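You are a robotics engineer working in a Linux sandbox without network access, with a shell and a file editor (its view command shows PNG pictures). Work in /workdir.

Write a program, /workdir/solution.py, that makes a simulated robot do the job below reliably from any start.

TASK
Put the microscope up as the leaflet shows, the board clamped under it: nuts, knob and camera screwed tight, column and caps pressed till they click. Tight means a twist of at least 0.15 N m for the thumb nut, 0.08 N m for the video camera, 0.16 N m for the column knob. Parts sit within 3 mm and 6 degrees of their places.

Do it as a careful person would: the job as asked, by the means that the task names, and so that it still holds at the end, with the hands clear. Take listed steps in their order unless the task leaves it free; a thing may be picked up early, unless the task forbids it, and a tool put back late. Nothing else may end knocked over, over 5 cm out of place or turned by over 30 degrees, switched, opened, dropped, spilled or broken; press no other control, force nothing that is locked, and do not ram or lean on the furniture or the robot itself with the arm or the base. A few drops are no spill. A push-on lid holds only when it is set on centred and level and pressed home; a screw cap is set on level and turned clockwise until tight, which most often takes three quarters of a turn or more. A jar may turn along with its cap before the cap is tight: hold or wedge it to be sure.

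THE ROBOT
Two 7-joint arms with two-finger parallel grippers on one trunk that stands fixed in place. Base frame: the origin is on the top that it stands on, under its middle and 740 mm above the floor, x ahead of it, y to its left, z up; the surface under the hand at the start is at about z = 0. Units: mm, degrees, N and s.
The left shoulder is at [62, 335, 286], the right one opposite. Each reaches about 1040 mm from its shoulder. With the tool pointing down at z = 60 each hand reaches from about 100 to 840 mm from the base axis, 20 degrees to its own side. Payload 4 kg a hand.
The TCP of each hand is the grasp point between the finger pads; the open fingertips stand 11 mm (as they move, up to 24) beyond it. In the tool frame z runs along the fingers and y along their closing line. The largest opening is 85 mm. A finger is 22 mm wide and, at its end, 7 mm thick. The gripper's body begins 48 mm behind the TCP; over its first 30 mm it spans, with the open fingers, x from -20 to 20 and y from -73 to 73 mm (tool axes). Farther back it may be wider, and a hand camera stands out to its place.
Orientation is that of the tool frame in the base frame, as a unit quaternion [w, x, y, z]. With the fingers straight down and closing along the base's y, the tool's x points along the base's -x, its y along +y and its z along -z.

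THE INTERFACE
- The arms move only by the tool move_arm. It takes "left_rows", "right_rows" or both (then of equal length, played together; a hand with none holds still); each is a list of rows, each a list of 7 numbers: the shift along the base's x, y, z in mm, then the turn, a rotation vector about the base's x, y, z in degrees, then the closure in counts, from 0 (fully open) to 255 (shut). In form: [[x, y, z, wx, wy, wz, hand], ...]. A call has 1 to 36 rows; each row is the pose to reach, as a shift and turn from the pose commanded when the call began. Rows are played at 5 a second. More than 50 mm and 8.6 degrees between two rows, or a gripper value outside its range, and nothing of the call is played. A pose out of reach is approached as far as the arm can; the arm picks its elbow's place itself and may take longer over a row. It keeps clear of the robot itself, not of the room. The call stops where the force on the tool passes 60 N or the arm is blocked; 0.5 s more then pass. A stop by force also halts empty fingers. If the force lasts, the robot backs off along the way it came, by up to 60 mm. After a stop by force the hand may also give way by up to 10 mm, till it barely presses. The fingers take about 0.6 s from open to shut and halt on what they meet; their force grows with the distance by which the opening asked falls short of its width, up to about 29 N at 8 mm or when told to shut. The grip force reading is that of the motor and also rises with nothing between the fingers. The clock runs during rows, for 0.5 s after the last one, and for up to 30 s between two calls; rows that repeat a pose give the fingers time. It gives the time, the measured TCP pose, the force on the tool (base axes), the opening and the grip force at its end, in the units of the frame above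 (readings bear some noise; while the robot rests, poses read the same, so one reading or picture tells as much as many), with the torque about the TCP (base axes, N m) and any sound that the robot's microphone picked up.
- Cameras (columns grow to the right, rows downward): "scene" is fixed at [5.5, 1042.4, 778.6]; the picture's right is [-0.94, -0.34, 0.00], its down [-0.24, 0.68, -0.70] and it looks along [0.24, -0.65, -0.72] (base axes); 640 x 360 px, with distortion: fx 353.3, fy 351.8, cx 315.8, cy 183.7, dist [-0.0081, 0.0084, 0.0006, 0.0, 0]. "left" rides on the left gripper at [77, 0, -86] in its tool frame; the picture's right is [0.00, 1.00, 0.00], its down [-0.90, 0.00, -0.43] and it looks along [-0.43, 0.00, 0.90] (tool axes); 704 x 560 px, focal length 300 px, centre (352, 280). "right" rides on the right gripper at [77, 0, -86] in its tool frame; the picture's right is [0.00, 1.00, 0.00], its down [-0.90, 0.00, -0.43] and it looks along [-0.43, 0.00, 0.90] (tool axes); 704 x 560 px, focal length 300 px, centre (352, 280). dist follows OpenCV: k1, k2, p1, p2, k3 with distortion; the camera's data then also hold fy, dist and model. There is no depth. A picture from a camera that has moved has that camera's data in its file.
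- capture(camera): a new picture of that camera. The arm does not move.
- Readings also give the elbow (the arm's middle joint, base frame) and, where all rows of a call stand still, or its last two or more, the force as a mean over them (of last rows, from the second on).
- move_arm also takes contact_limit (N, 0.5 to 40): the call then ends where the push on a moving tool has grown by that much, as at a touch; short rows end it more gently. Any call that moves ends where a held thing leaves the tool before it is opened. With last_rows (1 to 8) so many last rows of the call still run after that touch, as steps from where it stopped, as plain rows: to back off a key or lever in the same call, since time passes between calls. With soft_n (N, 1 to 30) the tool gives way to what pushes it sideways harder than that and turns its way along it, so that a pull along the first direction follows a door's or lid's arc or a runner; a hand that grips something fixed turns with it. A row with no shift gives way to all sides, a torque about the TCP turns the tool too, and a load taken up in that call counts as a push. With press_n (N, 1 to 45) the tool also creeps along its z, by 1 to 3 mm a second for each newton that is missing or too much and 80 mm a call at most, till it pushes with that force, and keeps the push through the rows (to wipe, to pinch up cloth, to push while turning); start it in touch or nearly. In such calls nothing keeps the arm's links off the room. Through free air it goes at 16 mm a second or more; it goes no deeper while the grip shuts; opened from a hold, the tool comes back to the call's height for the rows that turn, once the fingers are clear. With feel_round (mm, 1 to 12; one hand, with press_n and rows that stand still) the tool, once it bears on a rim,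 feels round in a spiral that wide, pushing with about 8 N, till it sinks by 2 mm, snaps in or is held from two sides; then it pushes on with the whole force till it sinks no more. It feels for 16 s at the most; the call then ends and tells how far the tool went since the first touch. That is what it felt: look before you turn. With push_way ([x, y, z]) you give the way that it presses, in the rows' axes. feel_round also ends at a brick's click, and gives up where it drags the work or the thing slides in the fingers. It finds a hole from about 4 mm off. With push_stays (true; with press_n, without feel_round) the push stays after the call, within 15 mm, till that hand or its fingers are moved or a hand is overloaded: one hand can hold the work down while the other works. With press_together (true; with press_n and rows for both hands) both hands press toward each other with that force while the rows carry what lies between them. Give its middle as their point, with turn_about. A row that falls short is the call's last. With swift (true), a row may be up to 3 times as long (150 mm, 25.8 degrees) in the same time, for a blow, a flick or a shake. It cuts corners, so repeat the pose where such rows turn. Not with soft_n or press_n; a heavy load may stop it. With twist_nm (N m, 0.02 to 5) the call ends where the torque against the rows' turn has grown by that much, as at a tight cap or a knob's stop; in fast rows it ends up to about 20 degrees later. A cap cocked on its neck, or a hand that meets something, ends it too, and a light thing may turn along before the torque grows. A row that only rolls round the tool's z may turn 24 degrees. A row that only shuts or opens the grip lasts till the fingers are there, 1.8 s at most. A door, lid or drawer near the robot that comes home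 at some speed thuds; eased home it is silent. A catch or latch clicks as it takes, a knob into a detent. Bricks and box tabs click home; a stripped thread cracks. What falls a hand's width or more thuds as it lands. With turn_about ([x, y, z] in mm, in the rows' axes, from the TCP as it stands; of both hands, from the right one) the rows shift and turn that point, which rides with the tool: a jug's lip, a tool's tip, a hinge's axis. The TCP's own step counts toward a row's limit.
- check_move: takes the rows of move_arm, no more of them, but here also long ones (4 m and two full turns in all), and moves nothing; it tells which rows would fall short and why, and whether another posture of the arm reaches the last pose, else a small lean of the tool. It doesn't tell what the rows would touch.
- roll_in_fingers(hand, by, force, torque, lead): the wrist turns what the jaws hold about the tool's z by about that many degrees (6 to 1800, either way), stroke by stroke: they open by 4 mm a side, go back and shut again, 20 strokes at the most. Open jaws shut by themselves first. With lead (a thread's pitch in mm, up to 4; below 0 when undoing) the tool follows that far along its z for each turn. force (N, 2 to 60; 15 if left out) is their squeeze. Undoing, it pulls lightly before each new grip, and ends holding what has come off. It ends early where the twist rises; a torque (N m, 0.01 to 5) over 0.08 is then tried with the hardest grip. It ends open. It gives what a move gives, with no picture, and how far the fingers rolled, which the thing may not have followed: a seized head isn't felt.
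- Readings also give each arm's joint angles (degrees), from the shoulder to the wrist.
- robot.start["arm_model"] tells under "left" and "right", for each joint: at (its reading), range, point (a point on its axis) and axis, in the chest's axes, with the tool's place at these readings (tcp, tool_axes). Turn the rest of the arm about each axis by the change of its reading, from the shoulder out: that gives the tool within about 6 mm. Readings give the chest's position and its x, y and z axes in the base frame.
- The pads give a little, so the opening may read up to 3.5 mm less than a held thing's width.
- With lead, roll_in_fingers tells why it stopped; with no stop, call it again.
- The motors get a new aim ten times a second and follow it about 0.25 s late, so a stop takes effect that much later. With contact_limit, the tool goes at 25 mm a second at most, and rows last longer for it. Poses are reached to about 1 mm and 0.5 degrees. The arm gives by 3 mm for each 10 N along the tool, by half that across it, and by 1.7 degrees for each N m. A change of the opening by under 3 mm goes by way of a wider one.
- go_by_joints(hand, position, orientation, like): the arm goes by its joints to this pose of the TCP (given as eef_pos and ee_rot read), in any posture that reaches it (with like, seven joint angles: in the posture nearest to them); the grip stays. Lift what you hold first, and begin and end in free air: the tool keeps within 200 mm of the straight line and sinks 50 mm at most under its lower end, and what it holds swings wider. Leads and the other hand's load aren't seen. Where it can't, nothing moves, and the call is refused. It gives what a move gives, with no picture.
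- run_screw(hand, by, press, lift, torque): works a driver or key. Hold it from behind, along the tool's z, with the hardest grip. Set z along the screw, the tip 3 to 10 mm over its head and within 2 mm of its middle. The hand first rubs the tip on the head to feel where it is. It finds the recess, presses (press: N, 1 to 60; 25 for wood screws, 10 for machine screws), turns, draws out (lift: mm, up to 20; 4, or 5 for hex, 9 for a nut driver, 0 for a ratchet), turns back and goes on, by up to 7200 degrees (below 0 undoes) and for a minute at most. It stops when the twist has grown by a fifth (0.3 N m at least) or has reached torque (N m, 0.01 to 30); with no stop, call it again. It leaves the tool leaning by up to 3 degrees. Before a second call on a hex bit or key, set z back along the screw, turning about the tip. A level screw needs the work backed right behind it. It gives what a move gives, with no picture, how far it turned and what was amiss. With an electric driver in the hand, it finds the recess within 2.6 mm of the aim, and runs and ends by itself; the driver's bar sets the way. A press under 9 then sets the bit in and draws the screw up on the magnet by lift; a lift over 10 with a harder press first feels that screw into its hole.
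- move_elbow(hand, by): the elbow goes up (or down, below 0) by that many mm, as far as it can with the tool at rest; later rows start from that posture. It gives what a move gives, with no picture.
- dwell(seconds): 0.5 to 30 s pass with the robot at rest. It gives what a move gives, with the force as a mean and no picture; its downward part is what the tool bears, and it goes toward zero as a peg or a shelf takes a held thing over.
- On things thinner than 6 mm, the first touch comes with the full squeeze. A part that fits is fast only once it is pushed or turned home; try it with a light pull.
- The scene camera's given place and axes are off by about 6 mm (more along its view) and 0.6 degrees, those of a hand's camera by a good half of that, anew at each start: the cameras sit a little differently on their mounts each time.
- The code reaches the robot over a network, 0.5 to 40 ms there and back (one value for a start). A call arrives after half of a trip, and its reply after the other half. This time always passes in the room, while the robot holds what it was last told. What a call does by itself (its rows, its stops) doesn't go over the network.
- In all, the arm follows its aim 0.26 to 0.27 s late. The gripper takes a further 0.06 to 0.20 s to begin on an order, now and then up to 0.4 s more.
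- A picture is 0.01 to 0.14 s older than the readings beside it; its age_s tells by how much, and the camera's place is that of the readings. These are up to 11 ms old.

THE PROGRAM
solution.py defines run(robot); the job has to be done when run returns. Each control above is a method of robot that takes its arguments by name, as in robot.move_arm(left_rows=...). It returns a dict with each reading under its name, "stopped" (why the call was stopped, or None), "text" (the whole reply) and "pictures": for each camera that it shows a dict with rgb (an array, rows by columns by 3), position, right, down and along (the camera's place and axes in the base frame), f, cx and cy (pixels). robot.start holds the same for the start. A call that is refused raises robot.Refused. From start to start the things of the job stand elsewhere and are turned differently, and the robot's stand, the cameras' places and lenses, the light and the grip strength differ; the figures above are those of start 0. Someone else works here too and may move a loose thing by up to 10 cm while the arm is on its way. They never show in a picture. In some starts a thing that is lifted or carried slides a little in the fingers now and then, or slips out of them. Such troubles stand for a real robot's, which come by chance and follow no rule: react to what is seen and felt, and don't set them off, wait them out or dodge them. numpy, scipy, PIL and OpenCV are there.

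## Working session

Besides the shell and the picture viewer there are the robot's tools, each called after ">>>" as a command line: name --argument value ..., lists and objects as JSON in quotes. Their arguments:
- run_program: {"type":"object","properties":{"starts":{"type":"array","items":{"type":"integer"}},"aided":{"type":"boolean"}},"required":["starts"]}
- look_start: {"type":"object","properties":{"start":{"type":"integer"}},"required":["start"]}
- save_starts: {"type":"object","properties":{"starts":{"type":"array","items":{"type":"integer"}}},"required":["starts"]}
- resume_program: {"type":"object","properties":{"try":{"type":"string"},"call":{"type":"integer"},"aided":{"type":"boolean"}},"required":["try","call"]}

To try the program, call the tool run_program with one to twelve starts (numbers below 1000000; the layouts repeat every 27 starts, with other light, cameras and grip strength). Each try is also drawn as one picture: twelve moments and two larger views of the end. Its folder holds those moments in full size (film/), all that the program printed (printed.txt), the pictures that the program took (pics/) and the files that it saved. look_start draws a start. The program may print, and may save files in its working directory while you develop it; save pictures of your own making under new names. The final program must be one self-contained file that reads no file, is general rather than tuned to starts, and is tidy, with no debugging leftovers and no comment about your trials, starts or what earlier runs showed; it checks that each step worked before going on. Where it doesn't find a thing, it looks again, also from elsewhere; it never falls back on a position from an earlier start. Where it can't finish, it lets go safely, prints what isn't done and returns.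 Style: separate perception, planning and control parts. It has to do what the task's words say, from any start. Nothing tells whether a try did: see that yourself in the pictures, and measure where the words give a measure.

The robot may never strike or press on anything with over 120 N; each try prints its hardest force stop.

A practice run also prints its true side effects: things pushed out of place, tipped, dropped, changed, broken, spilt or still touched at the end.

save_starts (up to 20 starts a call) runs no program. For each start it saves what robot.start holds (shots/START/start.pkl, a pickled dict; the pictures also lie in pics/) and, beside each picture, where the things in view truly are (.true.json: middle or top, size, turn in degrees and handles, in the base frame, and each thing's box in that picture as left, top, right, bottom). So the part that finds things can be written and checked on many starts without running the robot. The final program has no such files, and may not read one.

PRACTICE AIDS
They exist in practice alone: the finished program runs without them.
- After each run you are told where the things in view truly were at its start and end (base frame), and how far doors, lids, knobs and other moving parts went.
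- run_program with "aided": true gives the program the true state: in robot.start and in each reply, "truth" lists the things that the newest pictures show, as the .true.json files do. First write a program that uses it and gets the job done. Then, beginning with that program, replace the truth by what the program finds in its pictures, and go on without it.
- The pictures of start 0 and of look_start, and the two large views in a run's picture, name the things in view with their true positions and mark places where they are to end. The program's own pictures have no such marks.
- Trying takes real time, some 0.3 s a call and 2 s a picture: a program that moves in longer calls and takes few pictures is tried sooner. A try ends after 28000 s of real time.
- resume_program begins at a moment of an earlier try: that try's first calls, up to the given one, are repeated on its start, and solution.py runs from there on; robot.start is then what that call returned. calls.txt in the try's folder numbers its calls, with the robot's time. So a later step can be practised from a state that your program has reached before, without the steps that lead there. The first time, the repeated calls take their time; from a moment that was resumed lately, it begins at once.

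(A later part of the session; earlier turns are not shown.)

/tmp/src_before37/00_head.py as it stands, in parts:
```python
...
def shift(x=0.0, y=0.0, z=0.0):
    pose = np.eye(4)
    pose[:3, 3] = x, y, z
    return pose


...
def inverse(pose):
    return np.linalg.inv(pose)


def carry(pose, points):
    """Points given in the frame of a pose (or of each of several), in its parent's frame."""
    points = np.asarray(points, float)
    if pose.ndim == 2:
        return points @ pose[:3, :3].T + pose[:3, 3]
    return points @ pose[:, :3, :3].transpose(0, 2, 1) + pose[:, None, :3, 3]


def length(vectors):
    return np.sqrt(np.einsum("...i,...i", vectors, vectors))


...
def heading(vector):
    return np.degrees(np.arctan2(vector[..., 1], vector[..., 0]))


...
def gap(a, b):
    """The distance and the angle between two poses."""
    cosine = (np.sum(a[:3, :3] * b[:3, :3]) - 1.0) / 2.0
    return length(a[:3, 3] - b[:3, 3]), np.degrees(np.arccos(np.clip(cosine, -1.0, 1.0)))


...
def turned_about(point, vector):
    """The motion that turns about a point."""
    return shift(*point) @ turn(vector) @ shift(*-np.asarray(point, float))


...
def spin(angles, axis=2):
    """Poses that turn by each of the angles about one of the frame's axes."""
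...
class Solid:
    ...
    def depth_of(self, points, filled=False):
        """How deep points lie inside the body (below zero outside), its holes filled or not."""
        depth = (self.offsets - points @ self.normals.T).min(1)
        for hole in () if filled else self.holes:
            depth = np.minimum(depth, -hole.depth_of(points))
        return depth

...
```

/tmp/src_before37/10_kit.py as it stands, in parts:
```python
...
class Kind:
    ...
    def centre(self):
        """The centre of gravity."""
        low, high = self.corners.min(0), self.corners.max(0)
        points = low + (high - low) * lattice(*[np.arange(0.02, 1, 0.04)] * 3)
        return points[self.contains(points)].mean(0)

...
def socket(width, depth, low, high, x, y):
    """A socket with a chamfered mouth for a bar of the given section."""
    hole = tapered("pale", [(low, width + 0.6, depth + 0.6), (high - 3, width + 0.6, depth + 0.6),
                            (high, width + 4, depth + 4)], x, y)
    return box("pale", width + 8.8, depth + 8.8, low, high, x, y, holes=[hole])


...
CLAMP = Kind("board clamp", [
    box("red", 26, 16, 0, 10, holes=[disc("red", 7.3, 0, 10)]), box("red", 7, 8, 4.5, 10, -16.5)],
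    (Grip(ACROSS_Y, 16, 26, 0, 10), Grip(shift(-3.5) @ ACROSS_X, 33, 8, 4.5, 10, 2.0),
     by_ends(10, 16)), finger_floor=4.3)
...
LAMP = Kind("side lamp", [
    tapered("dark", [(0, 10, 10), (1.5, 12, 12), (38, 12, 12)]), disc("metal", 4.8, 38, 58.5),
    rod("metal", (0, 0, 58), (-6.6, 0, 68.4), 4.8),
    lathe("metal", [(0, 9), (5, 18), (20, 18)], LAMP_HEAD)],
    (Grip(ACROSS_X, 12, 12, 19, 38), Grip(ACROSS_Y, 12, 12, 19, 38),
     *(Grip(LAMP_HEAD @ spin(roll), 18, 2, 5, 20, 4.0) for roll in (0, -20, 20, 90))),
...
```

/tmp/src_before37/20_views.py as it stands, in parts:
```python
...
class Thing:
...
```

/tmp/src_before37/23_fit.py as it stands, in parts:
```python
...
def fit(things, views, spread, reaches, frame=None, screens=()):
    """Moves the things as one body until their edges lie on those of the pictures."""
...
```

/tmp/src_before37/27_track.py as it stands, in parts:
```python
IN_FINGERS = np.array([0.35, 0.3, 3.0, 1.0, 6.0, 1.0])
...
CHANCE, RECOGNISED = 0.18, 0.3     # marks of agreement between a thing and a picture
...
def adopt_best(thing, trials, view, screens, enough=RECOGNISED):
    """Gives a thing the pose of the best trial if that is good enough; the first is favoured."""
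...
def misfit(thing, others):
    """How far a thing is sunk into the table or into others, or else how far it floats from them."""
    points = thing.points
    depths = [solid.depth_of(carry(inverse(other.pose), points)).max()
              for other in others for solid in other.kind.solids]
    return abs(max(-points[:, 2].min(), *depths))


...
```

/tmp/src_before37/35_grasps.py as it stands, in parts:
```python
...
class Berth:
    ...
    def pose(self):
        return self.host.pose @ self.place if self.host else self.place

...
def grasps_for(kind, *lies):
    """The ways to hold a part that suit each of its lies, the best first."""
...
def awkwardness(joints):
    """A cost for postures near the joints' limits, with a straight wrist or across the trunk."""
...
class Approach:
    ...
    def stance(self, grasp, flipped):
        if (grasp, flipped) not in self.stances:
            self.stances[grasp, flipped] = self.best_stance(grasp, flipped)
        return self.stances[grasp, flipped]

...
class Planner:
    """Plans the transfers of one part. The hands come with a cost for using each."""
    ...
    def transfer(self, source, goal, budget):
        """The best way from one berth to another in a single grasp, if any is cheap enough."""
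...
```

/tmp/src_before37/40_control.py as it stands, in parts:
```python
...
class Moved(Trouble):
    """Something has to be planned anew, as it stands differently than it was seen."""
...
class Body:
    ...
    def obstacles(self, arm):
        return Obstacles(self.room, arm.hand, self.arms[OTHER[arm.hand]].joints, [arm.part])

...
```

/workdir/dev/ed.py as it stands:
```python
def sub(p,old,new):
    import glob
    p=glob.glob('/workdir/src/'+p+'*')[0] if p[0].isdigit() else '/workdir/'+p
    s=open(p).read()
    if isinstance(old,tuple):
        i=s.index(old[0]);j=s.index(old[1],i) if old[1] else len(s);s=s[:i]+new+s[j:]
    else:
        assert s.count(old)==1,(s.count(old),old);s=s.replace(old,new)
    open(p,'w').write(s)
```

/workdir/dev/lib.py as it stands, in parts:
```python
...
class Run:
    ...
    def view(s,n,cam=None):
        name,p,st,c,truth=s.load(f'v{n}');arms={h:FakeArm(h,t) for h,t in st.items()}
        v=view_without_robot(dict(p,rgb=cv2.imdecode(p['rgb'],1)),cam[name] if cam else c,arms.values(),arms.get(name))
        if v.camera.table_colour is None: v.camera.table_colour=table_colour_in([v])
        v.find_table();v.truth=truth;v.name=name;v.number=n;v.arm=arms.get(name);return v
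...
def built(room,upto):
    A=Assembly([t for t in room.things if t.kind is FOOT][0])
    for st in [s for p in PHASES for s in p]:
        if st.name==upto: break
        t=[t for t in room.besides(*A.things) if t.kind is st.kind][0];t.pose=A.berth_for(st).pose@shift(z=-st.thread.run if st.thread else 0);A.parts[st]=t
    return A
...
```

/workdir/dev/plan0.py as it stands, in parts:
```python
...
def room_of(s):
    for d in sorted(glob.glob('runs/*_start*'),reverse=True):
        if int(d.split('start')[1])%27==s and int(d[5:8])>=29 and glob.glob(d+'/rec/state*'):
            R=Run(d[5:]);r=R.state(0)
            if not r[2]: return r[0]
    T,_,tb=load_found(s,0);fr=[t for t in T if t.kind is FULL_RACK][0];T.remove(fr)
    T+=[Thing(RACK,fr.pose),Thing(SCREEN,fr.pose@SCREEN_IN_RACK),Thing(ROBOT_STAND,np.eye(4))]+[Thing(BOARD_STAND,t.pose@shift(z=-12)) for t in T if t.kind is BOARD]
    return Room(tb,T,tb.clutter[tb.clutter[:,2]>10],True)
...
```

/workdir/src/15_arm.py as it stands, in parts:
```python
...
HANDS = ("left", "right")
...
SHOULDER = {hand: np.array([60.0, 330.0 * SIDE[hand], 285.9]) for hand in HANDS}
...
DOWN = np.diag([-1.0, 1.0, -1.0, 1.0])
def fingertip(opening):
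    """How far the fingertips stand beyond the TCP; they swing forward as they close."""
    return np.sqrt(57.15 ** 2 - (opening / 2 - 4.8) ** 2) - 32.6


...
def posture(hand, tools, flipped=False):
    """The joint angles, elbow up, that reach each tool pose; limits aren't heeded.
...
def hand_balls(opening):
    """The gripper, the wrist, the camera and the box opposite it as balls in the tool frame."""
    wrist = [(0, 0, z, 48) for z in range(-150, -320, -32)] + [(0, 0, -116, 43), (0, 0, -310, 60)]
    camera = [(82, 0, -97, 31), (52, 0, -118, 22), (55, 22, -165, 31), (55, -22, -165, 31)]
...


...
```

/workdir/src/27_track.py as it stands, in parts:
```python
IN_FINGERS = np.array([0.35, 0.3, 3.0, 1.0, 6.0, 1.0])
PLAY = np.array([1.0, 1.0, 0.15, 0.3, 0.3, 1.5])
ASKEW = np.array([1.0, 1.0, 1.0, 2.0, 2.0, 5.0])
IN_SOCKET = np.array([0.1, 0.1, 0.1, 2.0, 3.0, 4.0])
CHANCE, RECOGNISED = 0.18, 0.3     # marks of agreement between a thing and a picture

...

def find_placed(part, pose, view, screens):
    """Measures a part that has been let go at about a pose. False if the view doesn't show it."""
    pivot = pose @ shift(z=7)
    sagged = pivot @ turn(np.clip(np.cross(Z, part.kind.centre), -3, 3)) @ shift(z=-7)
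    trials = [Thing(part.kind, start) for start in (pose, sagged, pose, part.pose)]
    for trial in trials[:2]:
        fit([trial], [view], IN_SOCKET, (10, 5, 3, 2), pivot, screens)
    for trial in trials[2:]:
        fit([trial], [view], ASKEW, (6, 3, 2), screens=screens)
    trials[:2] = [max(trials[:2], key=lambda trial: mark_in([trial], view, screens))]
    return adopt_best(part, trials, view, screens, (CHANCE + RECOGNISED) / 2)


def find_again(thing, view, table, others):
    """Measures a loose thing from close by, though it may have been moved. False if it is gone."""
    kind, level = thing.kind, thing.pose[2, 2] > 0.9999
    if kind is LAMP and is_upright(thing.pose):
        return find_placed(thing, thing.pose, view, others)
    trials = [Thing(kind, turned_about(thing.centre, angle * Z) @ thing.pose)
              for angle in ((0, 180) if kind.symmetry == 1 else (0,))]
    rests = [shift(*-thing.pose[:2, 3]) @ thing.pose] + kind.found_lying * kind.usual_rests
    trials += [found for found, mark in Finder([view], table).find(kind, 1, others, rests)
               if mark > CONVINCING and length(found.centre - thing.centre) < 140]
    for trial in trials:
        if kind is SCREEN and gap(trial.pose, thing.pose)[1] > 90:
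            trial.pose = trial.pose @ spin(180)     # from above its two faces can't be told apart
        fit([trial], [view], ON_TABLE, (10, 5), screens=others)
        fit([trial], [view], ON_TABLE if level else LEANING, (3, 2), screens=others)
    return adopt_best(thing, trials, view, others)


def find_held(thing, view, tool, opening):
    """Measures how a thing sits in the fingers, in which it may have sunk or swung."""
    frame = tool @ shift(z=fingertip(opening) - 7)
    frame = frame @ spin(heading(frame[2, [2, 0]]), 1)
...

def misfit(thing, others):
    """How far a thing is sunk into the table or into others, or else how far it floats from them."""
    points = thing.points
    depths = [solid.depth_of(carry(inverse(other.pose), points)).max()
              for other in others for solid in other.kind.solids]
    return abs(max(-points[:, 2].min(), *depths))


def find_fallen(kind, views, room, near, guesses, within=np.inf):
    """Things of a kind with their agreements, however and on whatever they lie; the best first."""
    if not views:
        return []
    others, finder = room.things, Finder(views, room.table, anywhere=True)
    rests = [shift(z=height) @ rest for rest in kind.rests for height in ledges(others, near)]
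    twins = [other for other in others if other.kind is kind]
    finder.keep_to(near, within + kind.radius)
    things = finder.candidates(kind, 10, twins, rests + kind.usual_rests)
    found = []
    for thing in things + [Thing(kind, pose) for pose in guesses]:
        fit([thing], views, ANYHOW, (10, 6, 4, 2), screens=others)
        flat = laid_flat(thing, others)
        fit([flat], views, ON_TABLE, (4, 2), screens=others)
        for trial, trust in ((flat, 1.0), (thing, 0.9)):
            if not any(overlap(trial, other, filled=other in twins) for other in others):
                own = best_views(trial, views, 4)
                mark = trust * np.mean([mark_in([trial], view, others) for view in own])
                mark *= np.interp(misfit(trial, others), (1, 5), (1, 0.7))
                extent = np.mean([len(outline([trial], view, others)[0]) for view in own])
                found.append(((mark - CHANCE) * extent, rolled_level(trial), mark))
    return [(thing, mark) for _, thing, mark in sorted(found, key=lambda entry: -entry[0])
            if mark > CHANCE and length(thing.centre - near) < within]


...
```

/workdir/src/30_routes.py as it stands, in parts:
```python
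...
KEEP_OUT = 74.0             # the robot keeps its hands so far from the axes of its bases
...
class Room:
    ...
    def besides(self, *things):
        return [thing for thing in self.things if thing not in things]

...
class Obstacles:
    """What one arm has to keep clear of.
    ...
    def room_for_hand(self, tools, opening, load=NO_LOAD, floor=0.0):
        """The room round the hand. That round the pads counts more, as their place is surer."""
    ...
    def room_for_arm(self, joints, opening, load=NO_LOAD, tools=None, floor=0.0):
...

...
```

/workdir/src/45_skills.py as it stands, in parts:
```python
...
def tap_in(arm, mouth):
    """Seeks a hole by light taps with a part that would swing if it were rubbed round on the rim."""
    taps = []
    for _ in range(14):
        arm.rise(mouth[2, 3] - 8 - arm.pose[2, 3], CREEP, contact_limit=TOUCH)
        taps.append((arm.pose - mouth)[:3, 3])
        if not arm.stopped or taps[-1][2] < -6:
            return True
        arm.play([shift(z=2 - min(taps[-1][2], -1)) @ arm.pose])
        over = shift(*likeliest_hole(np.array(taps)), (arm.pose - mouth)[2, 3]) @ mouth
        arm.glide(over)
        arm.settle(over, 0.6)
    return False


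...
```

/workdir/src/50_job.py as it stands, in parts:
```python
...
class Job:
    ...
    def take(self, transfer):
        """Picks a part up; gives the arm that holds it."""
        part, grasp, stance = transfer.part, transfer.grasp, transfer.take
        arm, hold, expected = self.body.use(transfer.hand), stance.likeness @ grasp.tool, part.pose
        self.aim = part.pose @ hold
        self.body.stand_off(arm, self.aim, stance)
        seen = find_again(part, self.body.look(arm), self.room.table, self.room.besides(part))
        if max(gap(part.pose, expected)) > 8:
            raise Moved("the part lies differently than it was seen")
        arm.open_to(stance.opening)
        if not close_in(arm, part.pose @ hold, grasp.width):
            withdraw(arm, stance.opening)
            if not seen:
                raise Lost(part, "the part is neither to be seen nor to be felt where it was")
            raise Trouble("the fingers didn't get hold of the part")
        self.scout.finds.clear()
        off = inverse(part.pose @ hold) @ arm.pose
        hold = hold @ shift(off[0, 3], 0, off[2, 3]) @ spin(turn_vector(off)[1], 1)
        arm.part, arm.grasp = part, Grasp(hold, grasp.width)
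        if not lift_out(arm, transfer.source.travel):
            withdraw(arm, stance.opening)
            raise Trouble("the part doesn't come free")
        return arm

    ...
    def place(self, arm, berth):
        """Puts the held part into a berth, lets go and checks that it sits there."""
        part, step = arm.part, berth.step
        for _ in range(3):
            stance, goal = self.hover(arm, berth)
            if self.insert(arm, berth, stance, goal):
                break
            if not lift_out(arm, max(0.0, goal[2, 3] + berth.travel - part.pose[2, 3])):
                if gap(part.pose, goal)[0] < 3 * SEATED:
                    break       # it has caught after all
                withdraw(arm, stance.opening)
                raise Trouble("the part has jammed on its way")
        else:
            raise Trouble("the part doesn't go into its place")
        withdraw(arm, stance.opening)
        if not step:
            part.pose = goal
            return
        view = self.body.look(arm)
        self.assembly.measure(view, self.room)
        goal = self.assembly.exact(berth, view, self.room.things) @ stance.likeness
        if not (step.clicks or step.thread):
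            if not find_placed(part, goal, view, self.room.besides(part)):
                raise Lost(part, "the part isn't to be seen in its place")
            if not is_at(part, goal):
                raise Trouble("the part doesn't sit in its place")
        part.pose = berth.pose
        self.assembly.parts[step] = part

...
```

```bash
cd /workdir; cat > /tmp/e.py <<'E'
exec(open('/workdir/dev/ed.py').read())
sub('27','''PLAY = np''','''ROLLING = np.array([0.35, 0.3, 3.0, 6.0, 6.0, 6.0])
PLAY = np''')
sub('27',('def find_placed','    for trial in trials[:2]:'),'''def sagged(kind, pose):
    """The pose into which a lopsided part tips when it is let go in a socket."""
    return pose @ turned_about(SOCKET_PIVOT, np.clip(np.cross(Z, kind.centre), -3.5, 3.5))


def find_placed(part, pose, view, screens):
    """Measures a part that has been let go at about a pose. False if the view doesn't show it."""
    pivot = pose @ shift(*SOCKET_PIVOT)
    trials = [Thing(part.kind, start) for start in (pose, sagged(part.kind, pose), pose, part.pose)]
''')
sub('27','CHANCE, RECOGNISED =','SOCKET_PIVOT = 7.0 * Z\nCHANCE, RECOGNISED =')
sub('27','''(3, 2), screens=others)
    return adopt_best(thing, trials, view, others)
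''','''(3, 2), screens=others)
    seen = adopt_best(thing, trials, view, others)
    afloat, ray = -sunk_by(thing, others), thing.centre - view.eye
    if seen and not level and 0 < afloat < 4:       # a single view tells little of the distance
        thing.pose = shift(*ray * afloat / max(-ray[2], length(ray) / 2)) @ thing.pose
    return seen
''')
sub('27','''    for trial in trials:
        fit([trial], [view], IN_FINGERS, (6, 4, 2, 2), frame)
''','''    by_round_head = thing.kind is LAMP and opening > 15
    for trial in trials:
        fit([trial], [view], ROLLING if by_round_head else IN_FINGERS, (7, 5, 3, 2, 2), frame)
''')
sub('27',('def misfit','def find_fallen'),'''def sunk_by(thing, others):
    """How far a thing reaches into the table or into others; below zero if it floats."""
    points = thing.points
    depths = [solid.depth_of(carry(inverse(other.pose), points)).max()
              for other in others for solid in other.kind.solids]
    return max(-points[:, 2].min(), *depths)


''')
sub('27','np.interp(misfit(trial, others), (1, 5)','np.interp(abs(sunk_by(trial, others)), (1, 5)')
sub('45','''        if not arm.stopped or taps[-1][2] < -6:
            return True
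''','''        heights = np.array(taps)[:, 2]
        in_chamfer = heights[-3:].max() < heights.max() - 2.6
        if not arm.stopped or heights[-1] < -6 or in_chamfer:
            return True
''')
sub('45','2 - min(taps[-1][2], -1)','2 - min(heights[-1], -1)')
sub('50','''            part.pose = goal
            return
''','''            part.pose = sagged(part.kind, goal) if berth.host else goal
            return
''')
sub('50','''        if max(gap(part.pose, expected)) > 8:
            raise Moved("the part lies differently than it was seen")
''','''        obstacles = Obstacles(self.room, arm.hand, without=[part])
        room = obstacles.room_for_hand(part.pose @ [hold], stance.opening, floor=transfer.source.floor)
        if max(gap(part.pose, expected)) > (8 if room.min() > -1 else 2.5):
            raise Moved("the part lies differently than it was seen")
''')
E
python /tmp/e.py; grep -n "def turned_about" -A4 src/00_head.py;  cat /tmp/p_?.txt
cat > /tmp/a.py <<'E'
exec(open('/workdir/dev/plan0.py').read().split('def plan_all')[0])
room=room_of(8);A=built(room,'right board clamp')
for t in room.things: print(t.kind.name,t.centre.round(),heading(t.pose[:3,0]).round())
E
python /tmp/a.py
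```

```text
85:def turned_about(point, vector):
86-    """The motion that turns about a point."""
87-    return shift(*point) @ turn(vector) @ shift(*-np.asarray(point, float))
88-
89-
18 45s L20v | L10 | L20v | L14v
7 23s L17v | L11
8 30s left board clamp NONE 1s | L15v
robot's stand [ 31.  -0. 194.] 0.0
leaflet [597. -29. 136.] -90.0
leaflet [ 598. -790.  136.] -90.0
foot [218. -45.   9.] 73.0
rack [ 473. -214.    6.] -89.0
screen [ 475. -276.   61.] -89.0
stage plate [235. -50.  18.] 73.0
column [454. 201.   7.] 173.0
screen bracket [ 636. -347.   10.] -90.0
ring light [ 288. -215.    8.] -90.0
lens arm [ 296. -291.   11.] -97.0
logic board [235. -51.  24.] 73.0
board stand [236. 342.   3.] -59.0
zoom lens [ 237. -433.   41.] 32.0
video camera [  65. -205.   20.] 176.0
side lamp [ 174. -300.    8.] 123.0
side lamp [ 378. -174.    8.] 174.0
column spacer [533. 332.  12.] 133.0
column spacer [428.  12.  12.] -2.0
board clamp [469. 367.   5.] 44.0
board clamp [ 58. 256.   5.] -77.0
column knob [ 343. -450.   14.] 36.0
thumb nut [366.   3.   7.] 98.0
thumb nut [335. 416.   7.] -168.0
dimmer cap [381. 328.   8.] 74.0
dimmer cap [81.  9.  8.] -74.0
```

```bash
cd /workdir; for d in runs/*_start*; do s=${d##*start}; if [ $((s%27)) = 8 ]; then echo $d; grep -h "PLAN.*clamp" $d/log.txt; fi; done; cat dev/x3.py; grep -v "^   #" runs/038*/log.txt | cut -c1-200 | head -60; cat /tmp/p_?.txt
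```

```text
runs/030_start116
  PLAN right board clamp  left cost 3.1 w 16 z [   0.    0. -100.] tip [0.  0.  4.3] from [470.2 367.    5.2] 0s
  PLAN left board clamp VIA [341.5 180.    0. ] right cost 8.6 w 16 z [-26.   0. -97.] tip [-2.6  0.   4. ] from [ 59.2 255.9   5.2] 1s
  PLAN left board clamp VIA [341.5 180.    0. ] right cost 8.3 w 16 z [-26.   0. -97.] tip [-2.6  0.   4. ] from [ 58.2 255.8   5.2] 1s
  PLAN left board clamp VIA [341.5 180.    0. ] right cost 8.3 w 16 z [-26.   0. -97.] tip [-2.6  0.   4.1] from [ 57.9 255.8   5.2] 1s
  PLAN left board clamp VIA [341.5 180.    0. ] right cost 8.3 w 16 z [-26.   0. -97.] tip [-2.6  0.   4.1] from [ 58.9 256.7   5.2] 1s
  PLAN left board clamp VIA [341.5 180.    0. ] right cost 8.3 w 16 z [-26.   0. -97.] tip [-2.6  0.   4.1] from [ 58.  256.3   5.2] 1s
  PLAN left board clamp VIA [341.5 180.    0. ] right cost 8.3 w 16 z [-26.   0. -97.] tip [-2.6  0.   4.1] from [ 58.2 255.7   5.2] 1s
  PLAN left board clamp VIA [341.5 180.    0. ] right cost 8.3 w 16 z [-26.   0. -97.] tip [-2.6  0.   4.1] from [ 57.8 256.4   5.2] 1s
runs/037_start413
  PLAN right board clamp  left cost 3.1 w 16 z [   0.    0. -100.] tip [0.  0.  4.3] from [469.4 367.4   5.2] 0s
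  PLAN right board clamp  left cost 2.6 w 16 z [   0.    0. -100.] tip [0.  0.  4.3] from [469.4 367.5   5.2] 0s
  PLAN right board clamp  left cost 2.9 w 16 z [   0.    0. -100.] tip [4.  0.  4.3] from [449.6 300.6   5.2] 0s
  PLAN left board clamp VIA [321.5 200.    0. ] left cost 11.4 w 16 z [-57.   0. -82.] tip [-1.7  0.   7.5] from [ 57.6 255.7   5.2] 1s
  PLAN left board clamp  right cost 2.9 w 16 z [ 12.   0. -99.] tip [-2.8  0.   5.6] from [320.  200.    5.2] 0s
runs/038_start413
def _run(robot):
    body=Body(robot);L,Rt=body.arms['left'],body.arms['right']
    for a in (L,Rt): a.rise(max(0,400-a.pose[2,3]))
    body.park(L)
    Rt.follow(straightened('right',[Rt.joints,posture('right',shift(270,0,400)@DOWN@spin(180))]))
    base=shift(300,-100,250)@spin(90,0)
    J=[posture('left',base@spin(r),f) for f in (False,True) for r in (0,90,180,270)];print(np.array(J))
    base=shift(300,-80,190)@spin(125,0)
    J=[posture('left',base@spin(r)) for r in (0,90,180,270)];print(np.array(J));J=sorted([j for j in J if slack(j).min()>0],key=lambda j:j[6])
    L.follow(straightened('left',[L.joints,posture('left',shift(0,250,0)@chain('left',J[0])[2])]))
    for j in J: L.reach(j);body.look(Rt)
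    L.glide(shift(0,250,100)@L.pose);L.follow(straightened('left',[L.joints,PARKED[0]]))
    S=SHOULDER['left']*(1,1,0);shown=0
    for yaw in (0,90,-90,45,-45):
      for d in (5,-45,-80):
        for tilt in (0,7,15,30):
          for h in (29,100):
            T=lambda r:shift(*S)@spin(d)@shift(r,0,h)@spin(tilt,1)@spin(yaw+180)@DOWN
            if (d,tilt,h)==(5,0,29) or (tilt,h)==(0,29):
                j=posture('right',shift(z=230)@T(230))
                if slack(j).min()<0: j=posture('right',shift(z=130)@T(200))
                ok=slack(j).min()>0 and Rt.follow(straightened('right',[Rt.joints,j]))
            if not ok: continue
            ts=np.array([T(r) for r in np.arange(170,64,-3.)])
            rows=np.c_[ts[:,:3,3]-Rt.pose[:3,3],turn_vector(ts@inverse(Rt.pose)),np.full(len(ts),140)].round(2).tolist()
            o=robot.r.check_move(right_rows=rows);print('CM',yaw,d,tilt,h,o['text'][:420].replace('\n',' '))
[[  26.7   49.3    0.   139.9 -116.4   94.1   98.3]
 [  26.7   49.3    0.   139.9 -116.4   94.1 -171.7]
 [  26.7   49.3    0.   139.9 -116.4   94.1  -81.7]
 [  26.7   49.3    0.   139.9 -116.4   94.1    8.3]
 [  26.7   49.3    0.   139.9   63.6  -94.1  -81.7]
 [  26.7   49.3    0.   139.9   63.6  -94.1    8.3]
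 [  26.7   49.3    0.   139.9   63.6  -94.1   98.3]
 [  26.7   49.3    0.   139.9   63.6  -94.1 -171.7]]
[[  33.1   25.9    0.   135.  -108.9   46.5   67.8]
 [  33.1   25.9    0.   135.  -108.9   46.5  157.8]
 [  33.1   25.9    0.   135.  -108.9   46.5 -112.2]
 [  33.1   25.9    0.   135.  -108.9   46.5  -22.2]]
CM 0 5 0 29 right hand would fall short: row 22, 23, 24, 25, 26, 27, 28, 29, 30, 31, 32, 33, 34, 35, 36 (row 22: the arm would meet the other arm; short by 6.0 mm and 0.0 degrees; no clear posture rea
CM 0 5 0 100 right hand would fall short: row 22, 23, 24, 25, 26, 27, 28, 29, 30, 31, 32, 33, 34, 35, 36 (row 22: the arm would meet the robot's body; short by 5.0 mm and 0.0 degrees; no clear posture
CM 0 5 7 29 right hand would fall short: row 25, 26, 27, 28, 29, 30, 31, 32, 33, 34, 35, 36 (row 25: the arm would meet the robot's body; short by 4.0 mm and 0.0 degrees; no clear posture reaches the 
CM 0 5 7 100 right hand would fall short: row 25, 26, 27, 28, 29, 30, 31, 32, 33, 34, 35, 36 (row 25: the arm would meet the robot's body; short by 4.0 mm and 0.0 degrees; no clear posture reaches the
CM 0 5 15 29 right hand would fall short: row 29, 30, 31, 32, 33, 34, 35, 36 (row 29: the arm would meet the robot's body; short by 3.0 mm and 0.0 degrees; no clear posture reaches the last pose from 
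CM 0 5 15 100 right hand would fall short: row 29, 30, 31, 32, 33, 34, 35, 36 (row 29: the arm would meet the robot's body; short by 3.0 mm and 0.0 degrees; no clear posture reaches the last pose from
CM 0 5 30 29 right hand would fall short: row 1, 2, 3, 4, 5, 6, 7, 8, 9, 10, 11, 12, 13, 14 (row 1: joint 4 at its end (1 is at the shoulder); short by 66.0 mm and 15.0 degrees; another posture of the
CM 0 5 30 100 right hand would fall short: row 1, 2, 3, 4, 5, 6, 7, 8, 9, 10, 11, 12, 13, 14, 15, 16, 17 (row 1: joint 4 at its end (1 is at the shoulder); short by 48.0 mm and 22.0 degrees; another p
CM 0 -45 0 29 right hand would fall short: row 22, 23, 24, 25, 26, 27, 28, 29, 30, 31, 32, 33, 34, 35, 36 (row 22: the arm would meet the other arm; short by 6.0 mm and 0.0 degrees; no clear posture r
CM 0 -45 0 100 right hand would fall short: row 22, 23, 24, 25, 26, 27, 28, 29, 30, 31, 32, 33, 34, 35, 36 (row 22: the arm would meet the robot's body; short by 4.0 mm and 0.0 degrees; no clear postu
CM 0 -45 7 29 right hand would fall short: row 26, 27, 28, 29, 30, 31, 32, 33, 34, 35, 36 (row 26: the arm would meet the robot's body; short by 3.0 mm and 0.0 degrees; no clear posture reaches the la
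CM 0 -45 7 100 right hand would fall short: row 26, 27, 28, 29, 30, 31, 32, 33, 34, 35, 36 (row 26: the arm would meet the robot's body; short by 4.0 mm and 0.0 degrees; no clear posture reaches the l
CM 0 -45 15 29 right hand would fall short: row 30, 31, 32, 33, 34, 35, 36 (row 30: the arm would meet the robot's body; short by 3.0 mm and 0.0 degrees; no clear posture reaches the last pose from he
CM 0 -45 15 100 right hand would fall short: row 31, 32, 33, 34, 35, 36 (row 31: the arm would meet the robot's body; short by 6.0 mm and 0.0 degrees; no clear posture reaches the last pose from here;
CM 0 -45 30 29 every row is in reach
CM 0 -45 30 100 every row is in reach
CM 0 -80 0 29 right hand would fall short: row 24, 25, 26, 27, 28, 29, 30, 31, 32, 33, 34, 35, 36 (row 24: the arm would meet the robot's body; short by 5.0 mm and 0.0 degrees; no clear posture reache
CM 0 -80 0 100 right hand would fall short: row 23, 24, 25, 26, 27, 28, 29, 30, 31, 32, 33, 34, 35, 36 (row 23: the arm would meet the robot's body; short by 4.0 mm and 0.0 degrees; no clear posture r
CM 0 -80 7 29 right hand would fall short: row 27, 28, 29, 30, 31, 32, 33, 34, 35, 36 (row 27: the arm would meet the robot's body; short by 3.0 mm and 0.0 degrees; no clear posture reaches the last p
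CM 0 -80 7 100 right hand would fall short: row 27, 28, 29, 30, 31, 32, 33, 34, 35, 36 (row 27: the arm would meet the robot's body; short by 4.0 mm and 0.0 degrees; no clear posture reaches the last 
CM 0 -80 15 29 right hand would fall short: row 32, 33, 34, 35, 36 (row 32: the arm would meet the robot's body; short by 5.0 mm and 0.0 degrees; no clear posture reaches the last pose from here; it d
CM 0 -80 15 100 right hand would fall short: row 31, 32, 33, 34, 35, 36 (row 31: the arm would meet the robot's body; short by 4.0 mm and 0.0 degrees; no clear posture reaches the last pose from here;
CM 0 -80 30 29 every row is in reach
CM 0 -80 30 100 every row is in reach
CM 90 5 0 29 right hand would fall short: row 15, 16, 17, 18, 19, 20, 21, 22, 23, 24, 25, 26, 27, 28, 29, 30, 31, 32, 33, 34, 35, 36 (row 15: the arm would meet the robot's body; short by 6.0 mm and 0
CM 90 5 0 100 right hand would fall short: row 15, 16, 17, 18, 19, 20, 21, 22, 23, 24, 25, 26, 27, 28, 29, 30, 31, 32, 33, 34, 35, 36 (row 15: the arm would meet the robot's body; short by 6.0 mm and 
CM 90 5 7 29 right hand would fall short: row 16, 17, 18, 19, 20, 21, 22, 23, 24, 25, 26, 27, 28, 29, 30, 31, 32, 33, 34, 35, 36 (row 16: the arm would meet the robot's body; short by 3.0 mm and 0.0 d
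CM 90 5 7 100 right hand would fall short: row 17, 18, 19, 20, 21, 22, 23, 24, 25, 26, 27, 28, 29, 30, 31, 32, 33, 34, 35, 36 (row 17: the arm would meet the robot's body; short by 6.0 mm and 0.0 degr
CM 90 5 15 29 right hand would fall short: row 19, 20, 21, 22, 23, 24, 25, 26, 27, 28, 29, 30, 31, 32, 33, 34, 35, 36 (row 19: the arm would meet the robot's body; short by 5.0 mm and 0.0 degrees; no 
CM 90 5 15 100 right hand would fall short: row 19, 20, 21, 22, 23, 24, 25, 26, 27, 28, 29, 30, 31, 32, 33, 34, 35, 36 (row 19: the arm would meet the robot's body; short by 5.0 mm and 0.0 degrees; no
CM 90 5 30 29 right hand would fall short: row 1, 2, 3, 4, 5, 6, 7, 8, 9, 10, 11, 12, 13, 14, 23, 24, 25, 26, 27, 28, 29, 30, 31, 32, 33, 34, 35, 36 (row 1: joint 4 at its end (1 is at the shoulder); 
CM 90 5 30 100 right hand would fall short: row 1, 2, 3, 4, 5, 6, 7, 8, 9, 10, 11, 12, 13, 14, 15, 16, 17, 23, 24, 25, 26, 27, 28, 29, 30, 31, 32, 33, 34, 35, 36 (row 1: joint 4 at its end (1 is at th
CM 90 -45 0 29 right hand would fall short: row 16, 17, 18, 19, 20, 21, 22, 23, 24, 25, 26, 27, 28, 29, 30, 31, 32, 33, 34, 35, 36 (row 16: the arm would meet the robot's body; short by 4.0 mm and 0.0
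CM 90 -45 0 100 right hand would fall short: row 16, 17, 18, 19, 20, 21, 22, 23, 24, 25, 26, 27, 28, 29, 30, 31, 32, 33, 34, 35, 36 (row 16: the arm would meet the robot's body; short by 5.0 mm and 0.
CM 90 -45 7 29 right hand would fall short: row 18, 19, 20, 21, 22, 23, 24, 25, 26, 27, 28, 29, 30, 31, 32, 33, 34, 35, 36 (row 18: the arm would meet the robot's body; short by 5.0 mm and 0.0 degrees
CM 90 -45 7 100 right hand would fall short: row 18, 19, 20, 21, 22, 23, 24, 25, 26, 27, 28, 29, 30, 31, 32, 33, 34, 35, 36 (row 18: the arm would meet the robot's body; short by 5.0 mm and 0.0 degree
CM 90 -45 15 29 right hand would fall short: row 20, 21, 22, 23, 24, 25, 26, 27, 28, 29, 30, 31, 32, 33, 34, 35, 36 (row 20: the arm would meet the robot's body; short by 4.0 mm and 0.0 degrees; no cl
CM 90 -45 15 100 right hand would fall short: row 20, 21, 22, 23, 24, 25, 26, 27, 28, 29, 30, 31, 32, 33, 34, 35, 36 (row 20: the arm would meet the robot's body; short by 4.0 mm and 0.0 degrees; no c
CM 90 -45 30 29 right hand would fall short: row 24, 25, 26, 27, 28, 29, 30, 31, 32, 33, 34, 35, 36 (row 24: the arm would meet the robot's body; short by 4.0 mm and 0.0 degrees; no clear posture reac
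CM 90 -45 30 100 right hand would fall short: row 24, 25, 26, 27, 28, 29, 30, 31, 32, 33, 34, 35, 36 (row 24: the arm would meet the robot's body; short by 4.0 mm and 0.0 degrees; no clear posture rea
CM 90 -80 0 29 right hand would fall short: row 17, 18, 19, 20, 21, 22, 23, 24, 25, 26, 27, 28, 29, 30, 31, 32, 33, 34, 35, 36 (row 17: the arm would meet the robot's body; short by 5.0 mm and 0.0 deg
CM 90 -80 0 100 right hand would fall short: row 17, 18, 19, 20, 21, 22, 23, 24, 25, 26, 27, 28, 29, 30, 31, 32, 33, 34, 35, 36 (row 17: the arm would meet the robot's body; short by 5.0 mm and 0.0 de
CM 90 -80 7 29 right hand would fall short: row 19, 20, 21, 22, 23, 24, 25, 26, 27, 28, 29, 30, 31, 32, 33, 34, 35, 36 (row 19: the arm would meet the robot's body; short by 6.0 mm and 0.0 degrees; no
CM 90 -80 7 100 right hand would fall short: row 19, 20, 21, 22, 23, 24, 25, 26, 27, 28, 29, 30, 31, 32, 33, 34, 35, 36 (row 19: the arm would meet the robot's body; short by 6.0 mm and 0.0 degrees; n
CM 90 -80 15 29 right hand would fall short: row 21, 22, 23, 24, 25, 26, 27, 28, 29, 30, 31, 32, 33, 34, 35, 36 (row 21: the arm would meet the robot's body; short by 4.0 mm and 0.0 degrees; no clear 
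CM 90 -80 15 100 right hand would fall short: row 21, 22, 23, 24, 25, 26, 27, 28, 29, 30, 31, 32, 33, 34, 35, 36 (row 21: the arm would meet the robot's body; short by 5.0 mm and 0.0 degrees; no clear
CM 90 -80 30 29 right hand would fall short: row 25, 26, 27, 28, 29, 30, 31, 32, 33, 34, 35, 36 (row 25: the arm would meet the robot's body; short by 5.0 mm and 0.0 degrees; no clear posture reaches 
CM 90 -80 30 100 right hand would fall short: row 25, 26, 27, 28, 29, 30, 31, 32, 33, 34, 35, 36 (row 25: the arm would meet the robot's body; short by 5.0 mm and 0.0 degrees; no clear posture reaches
18 45s L20v | L10 | L20v | L14v
7 23s L17v | L11
8 30s left board clamp NONE 1s | L15v
```

```bash
cd /workdir; ./ctx 037_start413 "PLAN left board clamp VIA" 1 22; cat > /tmp/a.py <<'E'
exec(open('/workdir/dev/plan0.py').read().split('def plan_all')[0])
room=room_of(8);A=built(room,'left board clamp')
part=[t for t in room.besides(*A.things) if t.kind is CLAMP][0];print(part.centre)
P=Planner(room,{'left':0,'right':0},part)
for g in grasps_for(CLAMP,P.source.lie,P.source.lie):
    tool=part.pose@g.tool
    if tool[1,2]<0.2 or g.width!=16: continue
    for hand in HANDS:
      ob=Obstacles(room,hand,without=[part])
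      for f in (0,1):
        j=posture(hand,tool[None],f)
        if np.isinf(awkwardness(j)): continue
        balls=hand_balls(22);off = carry(tool, balls[:, :3])[:, None] - list(SHOULDER.values())
        tb=length(np.maximum(off, (-np.inf, -np.inf, 0))).min(1) - balls[:, 3] - KEEP_OUT;tb[balls[:,0]<=-30]=99
        if tb.min()>-8: print(hand,f,(g.tool[:3,2]*100).round(),tool[2,0].round(1),carry(g.tool,(0,0,fingertip(16))).round(1),'c%.1f'%g.cost,'hand %.1f keep %.1f'%(ob.room_for_hand(tool[None],22,floor=1.2)[0],tb.min()),balls[tb.argmin()].round(),'arm %.1f'%ob.room_for_arm(j,22,floor=1.2)[0], P.approach(hand,P.source).stance(g,f) is not None)
E
python /tmp/a.py | head -60; cat /tmp/p_?.txt; ps aux | grep plan0 | head
```

```text
== left board clamp call 190 t 369 cpu 52
 PLAN left board clamp VIA [321.5 200 0] left cost 11.4 w 16 z [-57 0 -82] tip [-1.7 0 7.5] from [57.6 255.7 5.2] 1s
 #191 371 l 1x[0 0 0 0 0 0 0] -> [247.8 -4.2 120] F [0 -0.5 -0.1] Tz -0.02 op 85.1 g0 q3 0 
 #192 372 l J -> [247.7 -5.1 129.4] F [0.5 -1.4 0.4] Tz 0.02 op 85.1 g0 q3 0 
 #193 375 l J -> [67 202.9 130.2] F [-0.2 0.1 0.3] Tz -0.02 op 85.1 g0 q3 0 
 #194 377 l J -> [68.3 203.2 85] F [-0.9 0 -0.4] Tz 0.03 op 85.1 g0 q3 -1 
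 again v39 board clamp True marks 0.80 0.76 0.76 delta [1.3 0.4 0 0 0 -0.5]
 #196 378 l 1x[0 0 0 0 0 0 159] -> [68.3 203.2 85] F [0.6 -0.6 0.7] Tz 0.01 op 31.9 g0 q3 -1 
 #197 379 l 1x[0.5 3.2 -6.7 0.1 -0.1 -0.4 159] -> [69 206.6 77.7] F [0.4 0.3 -0.1] Tz 0.01 op 31.9 g0 q3 0 
 #198 382 l 15x[-7.3 32.3 -46.9 0.1 -0.1 -0.4 159] conta=3.5 -> [60.9 238.4 31.8] F [-0.8 -0.1 0] Tz -0.02 op 31.9 g0 q3 -1 
 #199 383 l 1x[0.5 0.3 -0.6 -0.1 -0.1 0.1 159] -> [61.9 238.5 30.7] F [-0.8 -0.3 -0.5] Tz 0.00 op 31.9 g0 q3 -1 
 #200 384 l 4x[-0.7 2.6 -3.2 -0.1 0.4 0.2 159] conta=3.5 -> [60.9 241.2 27.9] F [0.7 0.3 -0.6] Tz 0.02 op 31.9 g0 q3 -1 
 #201 386 l 1x[0 0 0 0 0 0 255] -> [60.9 241.1 27.9] F [-0.3 -0.3 -0.4] Tz 0.01 op 16.0 g42 q3 -1 
 #202 388 l 12x[0 0 45 0 0 0 255] conta=9.0 -> [61.5 241.2 72.4] F [0.3 0.3 -0.5] Tz 0.00 op 16.0 g42 q3 -2 
 #203 392 l J -> [334 198.6 72.4] F [0.1 0.1 -0.6] Tz 0.01 op 16.0 g42 q3 0 
 held v40 board clamp True marks 0.55 0.49 0.38 0.11 delta [1.4 0 1.1 0 -6 0]
 #205 395 l 10x[0 0 40 0 0 0 255] conta=3.5 -> [333 198.8 112.8] F [0.4 -0.7 0.3] Tz 0.02 op 16.0 g42 q3 0 
 held v41 board clamp True marks 0.59 0.49 0.39 0.13 delta [1.4 0 1.1 0 -6 -0]
left board clamp: the part can't be put in its place as it is held
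 #207 398 l J -> [311.1 186.5 70.5] F [-0.6 0.7 -0.2] Tz 0.01 op 16.0 g42 q3 -2 
 held v42 board clamp True marks 0.57 0.58 0.43 0.44 delta [0.1 0 -0.1 0 -0.3 0]
 #209 399 l 2x[1.4 0.4 -22 0.3 -0.1 0 255] -> [312.8 186.5 48.2] F [-0.5 0.5 -0.2] Tz -0.01 op 16.0 g42 q3 -1 
 #210 401 l 4x[-0.3 0.4 -14.7 -0.1 -0.2 -0.1 255] conta=3.5 -> [312.1 186.9 33.4] F [0.1 0.1 -0.1] Tz 0.01 op 16.0 g42 q3 0 
 #211 402 l 1x[0.2 0 0.1 -0.1 -0.1 -0.1 255] -> [311.9 187.1 33.6] F [-0.7 1.5 -1] Tz 0.00 op 16.0 g42 q3 0 
[ 57.6  255.73   5.16]
18 45s L20v | L10 | L20v | L14v
7 23s L17v | L11
8 30s left board clamp NONE 1s | L15v
agent    24660  0.0  0.0   4320  2632 ?        S    03:27   0:00 grep plan0
```

```bash
cd /workdir; sed -i 's/if tb.min()>-8/if tb.min()>-18/' /tmp/a.py; python /tmp/a.py | head -40; grep "^CM" runs/038*/log.txt | sed -E 's/^CM ([-0-9 ]+) .*\(row ([0-9]+): ([^;]*);.*/\1 r\2 \3/' | cut -c1-40 | awk '$4==29' | awk '{printf "%s %s %s %s %s| ", $1,$2,$3,$5,$6}'
```

```text
[ 57.6  255.73   5.16]
right 0 [-26.   0. -97.] -0.3 [-2.6  0.   4. ] c2.2 hand -6.9 keep -13.8 [ -7. -15.  20.   5.] arm -42.2 False
right 1 [-26.   0. -97.] -0.3 [-2.6  0.   4. ] c2.2 hand -6.9 keep -13.8 [ -7. -15.  20.   5.] arm -42.2 False
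right 0 [-26.   0. -97.] -0.3 [1.4 0.  4. ] c2.2 hand -3.5 keep -9.8 [ -7. -15.  20.   5.] arm -30.2 False
right 1 [-26.   0. -97.] -0.3 [1.4 0.  4. ] c2.2 hand -3.5 keep -9.8 [ -7. -15.  20.   5.] arm -30.2 False
right 0 [-26.   0. -97.] -0.3 [-6.6  0.   4. ] c2.3 hand -8.7 keep -17.8 [ -7. -15.  20.   5.] arm -54.1 False
right 1 [-26.   0. -97.] -0.3 [-6.6  0.   4. ] c2.3 hand -8.7 keep -17.8 [ -7. -15.  20.   5.] arm -54.1 False
right 0 [-26.   0. -97.] -0.3 [-2.6  0.   6.3] c2.7 hand -6.1 keep -13.8 [ -7. -15.  20.   5.] arm -42.2 False
right 1 [-26.   0. -97.] -0.3 [-2.6  0.   6.3] c2.7 hand -6.1 keep -13.8 [ -7. -15.  20.   5.] arm -42.2 False
right 0 [-26.   0. -97.] -0.3 [1.4 0.  6.3] c2.7 hand -3.0 keep -9.8 [ -7. -15.  20.   5.] arm -30.2 False
right 1 [-26.   0. -97.] -0.3 [1.4 0.  6.3] c2.7 hand -3.0 keep -9.8 [ -7. -15.  20.   5.] arm -30.2 False
right 0 [-26.   0. -97.] -0.3 [-6.6  0.   6.3] c2.9 hand -7.5 keep -17.8 [ -7. -15.  20.   5.] arm -54.1 False
right 1 [-26.   0. -97.] -0.3 [-6.6  0.   6.3] c2.9 hand -7.5 keep -17.8 [ -7. -15.  20.   5.] arm -54.1 False
right 0 [-26.   0. -97.] -0.3 [-6.6  0.   8.4] c4.1 hand -7.9 keep -17.8 [ -7. -15.  20.   5.] arm -54.1 False
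right 1 [-26.   0. -97.] -0.3 [-6.6  0.   8.4] c4.1 hand -7.9 keep -17.8 [ -7. -15.  20.   5.] arm -54.1 False
right 0 [-26.   0. -97.] -0.3 [-2.6  0.   8.4] c4.2 hand -6.3 keep -13.8 [ -7. -15.  20.   5.] arm -42.2 False
right 1 [-26.   0. -97.] -0.3 [-2.6  0.   8.4] c4.2 hand -6.3 keep -13.8 [ -7. -15.  20.   5.] arm -42.2 False
right 0 [-26.   0. -97.] -0.3 [1.4 0.  8.4] c4.3 hand -3.1 keep -9.8 [ -7. -15.  20.   5.] arm -30.2 False
right 1 [-26.   0. -97.] -0.3 [1.4 0.  8.4] c4.3 hand -3.1 keep -9.8 [ -7. -15.  20.   5.] arm -30.2 False
left 0 [-57.   0. -82.] -0.6 [-5.7  0.   7.5] c4.7 hand 24.2 keep -14.6 [ -7. -15.  20.   5.] arm -43.9 False
right 0 [-57.   0. -82.] -0.6 [-5.7  0.   7.5] c4.7 hand 24.2 keep -14.6 [ -7. -15.  20.   5.] arm -44.9 False
right 1 [-57.   0. -82.] -0.6 [-5.7  0.   7.5] c4.7 hand 24.2 keep -14.6 [ -7. -15.  20.   5.] arm -44.9 False
left 0 [-57.   0. -82.] -0.6 [-1.7  0.   7.5] c4.8 hand 24.2 keep -10.7 [ -7. -15.  20.   5.] arm -32.0 False
right 0 [-57.   0. -82.] -0.6 [-1.7  0.   7.5] c4.8 hand 24.2 keep -10.7 [ -7. -15.  20.   5.] arm -33.0 False
right 1 [-57.   0. -82.] -0.6 [-1.7  0.   7.5] c4.8 hand 24.2 keep -10.7 [ -7. -15.  20.   5.] arm -33.0 False
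right 1 [-71.   0. -71.] 0.7 [-3.1  0.   9. ] c6.1 hand 19.8 keep -10.6 [ 7. 15. 20.  5.] arm -33.1 False
left 0 [-71.   0. -71.] -0.7 [-3.1  0.   9. ] c6.1 hand 5.9 keep -10.6 [ -7. -15.  20.   5.] arm -31.9 False
right 0 [-71.   0. -71.] -0.7 [-3.1  0.   9. ] c6.1 hand 5.9 keep -10.6 [ -7. -15.  20.   5.] arm -33.1 False
right 1 [-71.   0. -71.] 0.7 [-7.1  0.   9. ] c6.1 hand 15.9 keep -14.6 [ 7. 15. 20.  5.] arm -45.0 False
left 0 [-71.   0. -71.] -0.7 [-7.1  0.   9. ] c6.1 hand 5.9 keep -14.6 [ -7. -15.  20.   5.] arm -43.9 False
right 0 [-71.   0. -71.] -0.7 [-7.1  0.   9. ] c6.1 hand 5.9 keep -14.6 [ -7. -15.  20.   5.] arm -45.0 False
right 1 [-82.   0. -57.] 0.8 [-8.2  0.  10.2] c7.5 hand 17.4 keep -14.3 [ 7. 15. 20.  5.] arm -44.3 False
left 0 [-82.   0. -57.] -0.8 [-8.2  0.  10.2] c7.5 hand -18.3 keep -14.3 [ -7. -15.  20.   5.] arm -43.0 False
right 0 [-82.   0. -57.] -0.8 [-8.2  0.  10.2] c7.5 hand -18.3 keep -14.3 [ -7. -15.  20.   5.] arm -44.3 False
right 1 [-82.   0. -57.] 0.8 [-4.2  0.  10.2] c7.5 hand 17.4 keep -10.4 [ 7. 15. 20.  5.] arm -32.3 False
left 0 [-82.   0. -57.] -0.8 [-4.2  0.  10.2] c7.5 hand -18.3 keep -10.4 [ -7. -15.  20.   5.] arm -31.0 False
right 0 [-82.   0. -57.] -0.8 [-4.2  0.  10.2] c7.5 hand -18.3 keep -10.4 [ -7. -15.  20.   5.] arm -32.3 False
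left 0 [-57.   0. -82.] -0.6 [-1.7  0.  11.9] c7.5 hand 25.0 keep -10.7 [ -7. -15.  20.   5.] arm -32.0 False
right 0 [-57.   0. -82.] -0.6 [-1.7  0.  11.9] c7.5 hand 25.0 keep -10.7 [ -7. -15.  20.   5.] arm -33.0 False
right 1 [-57.   0. -82.] -0.6 [-1.7  0.  11.9] c7.5 hand 25.0 keep -10.7 [ -7. -15.  20.   5.] arm -33.0 False
0 5 0 r22 the| 0 5 7 r25 the| 0 5 15 r29 the| 0 5 30 r1 joint| 0 -45 0 r22 the| 0 -45 7 r26 the| 0 -45 15 r30 the| 0 -80 0 r24 the| 0 -80 7 r27 the| 0 -80 15 r32 the| 90 5 0 r15 the| 90 5 7 r16 the| 90 5 15 r19 the| 90 5 30 r1 joint| 90 -45 0 r16 the| 90 -45 7 r18 the| 90 -45 15 r20 the| 90 -45 30 r24 the| 90 -80 0 r17 the| 90 -80 7 r19 the| 90 -80 15 r21 the| 90 -80 30 r25 the| -90 5 0 r15 the| -90 5 7 r17 the| -90 5 15 r19 the| -90 5 30 r1 joint| -90 -45 0 r16 the| -90 -45 7 r18 the| -90 -45 15 r20 the| -90 -45 30 r24 the| -90 -80 0 r17 the| -90 -80 7 r19 the| -90 -80 15 r21 the| -90 -80 30 r25 the| 45 5 0 r22 the| 45 5 7 r26 the| 45 5 15 r27 the| 45 5 30 r1 joint| 45 -45 0 r25 the| 45 -45 7 r27 the| 45 -45 15 r28 the| 45 -45 30 r28 the| 45 -80 0 r26 the| 45 -80 7 r28 the| 45 -80 15 r29 the| 45 -80 30 r29 the| -45 5 0 r21 the| -45 5 7 r27 the| -45 5 15 r28 the| -45 5 30 r1 joint| -45 -45 0 r22 the| -45 -45 7 r29 the| -45 -45 15 r30 the| -45 -45 30 r30 the| -45 -80 0 r27 the| -45 -80 7 r30 the| -45 -80 15 r31 the| -45 -80 30 r31 the| Exception ignored on flushing sys.stdout:
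BrokenPipeError: [Errno 32] Broken pipe
```

```bash
cd /workdir; cat > /tmp/b.py <<'E'
exec(open('/workdir/dev/lib.py').read())
import re
S=SHOULDER['left']*(1,1,0);D=[]
for l in open(glob.glob('runs/038*')[0]+'/log.txt'):
    if l[:2]!='CM': continue
    yaw,d,tilt,h=map(int,l.split()[1:5]);m=re.search(r'\(row (\d+): the arm would',l)
    if m: r=170-3*(int(m[1])-2)
    elif 'every row' in l: r=65
    else: continue
    D.append((yaw,d,tilt,h,r,bool(m),shift(*S)@spin(d)@shift(r,0,h)@spin(tilt,1)@spin(yaw+180)@DOWN))
for zmax in (99,0,-15,-30):
    balls=hand_balls(38);balls=balls[(balls[:,0]>-30)&(balls[:,2]<zmax)];out={}
    for yaw,d,tilt,h,r,m,T in D:
        off = carry(T, balls[:, :3]) - SHOULDER['left']
        tb=length(np.maximum(off, (-np.inf, -np.inf, 0))) - balls[:, 3]
        out.setdefault((yaw,tilt),[]).append(round(tb.min()))
    print(zmax,{k:(min(v),max(v)) for k,v in out.items()})
E
python /tmp/b.py; cat /tmp/p_?.txt
```

```text
99 {(0, 0): (56, 62), (0, 7): (65, 71), (0, 15): (67, 76), (0, 30): (49, 49), (90, 0): (57, 63), (90, 7): (60, 69), (90, 15): (66, 71), (90, 30): (67, 70), (-90, 0): (57, 63), (-90, 7): (60, 66), (-90, 15): (66, 71), (-90, 30): (67, 70), (45, 0): (50, 62), (45, 7): (57, 63), (45, 15): (59, 64), (45, 30): (57, 60), (-45, 0): (47, 65), (-45, 7): (52, 60), (-45, 15): (53, 64), (-45, 30): (51, 54)}
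0 {(0, 0): (56, 62), (0, 7): (65, 71), (0, 15): (67, 76), (0, 30): (60, 60), (90, 0): (57, 63), (90, 7): (60, 69), (90, 15): (66, 71), (90, 30): (68, 71), (-90, 0): (57, 63), (-90, 7): (60, 66), (-90, 15): (66, 71), (-90, 30): (68, 71), (45, 0): (50, 62), (45, 7): (57, 63), (45, 15): (59, 64), (45, 30): (68, 71), (-45, 0): (47, 65), (-45, 7): (52, 60), (-45, 15): (53, 64), (-45, 30): (62, 65)}
-15 {(0, 0): (56, 62), (0, 7): (65, 71), (0, 15): (67, 76), (0, 30): (62, 62), (90, 0): (57, 63), (90, 7): (60, 69), (90, 15): (66, 71), (90, 30): (68, 71), (-90, 0): (57, 63), (-90, 7): (60, 66), (-90, 15): (66, 71), (-90, 30): (68, 71), (45, 0): (50, 62), (45, 7): (57, 63), (45, 15): (59, 64), (45, 30): (68, 71), (-45, 0): (47, 65), (-45, 7): (52, 60), (-45, 15): (53, 64), (-45, 30): (62, 65)}
-30 {(0, 0): (56, 62), (0, 7): (65, 71), (0, 15): (67, 76), (0, 30): (66, 66), (90, 0): (57, 63), (90, 7): (60, 69), (90, 15): (66, 71), (90, 30): (71, 74), (-90, 0): (57, 63), (-90, 7): (60, 66), (-90, 15): (66, 71), (-90, 30): (71, 74), (45, 0): (50, 62), (45, 7): (57, 63), (45, 15): (60, 66), (45, 30): (72, 75), (-45, 0): (47, 65), (-45, 7): (52, 60), (-45, 15): (55, 66), (-45, 30): (67, 70)}
18 45s L20v | L10 | L20v | L14v
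11 58s L24v | L19v | L15v
0 65s L22v | L13v | L16v
7 23s L17v | L11
8 30s left board clamp NONE 1s | L15v
10 52s L22v | L18v | L13v
12 28s L18v | L10v
13 34s L17v | left side lamp NONE 6s
```

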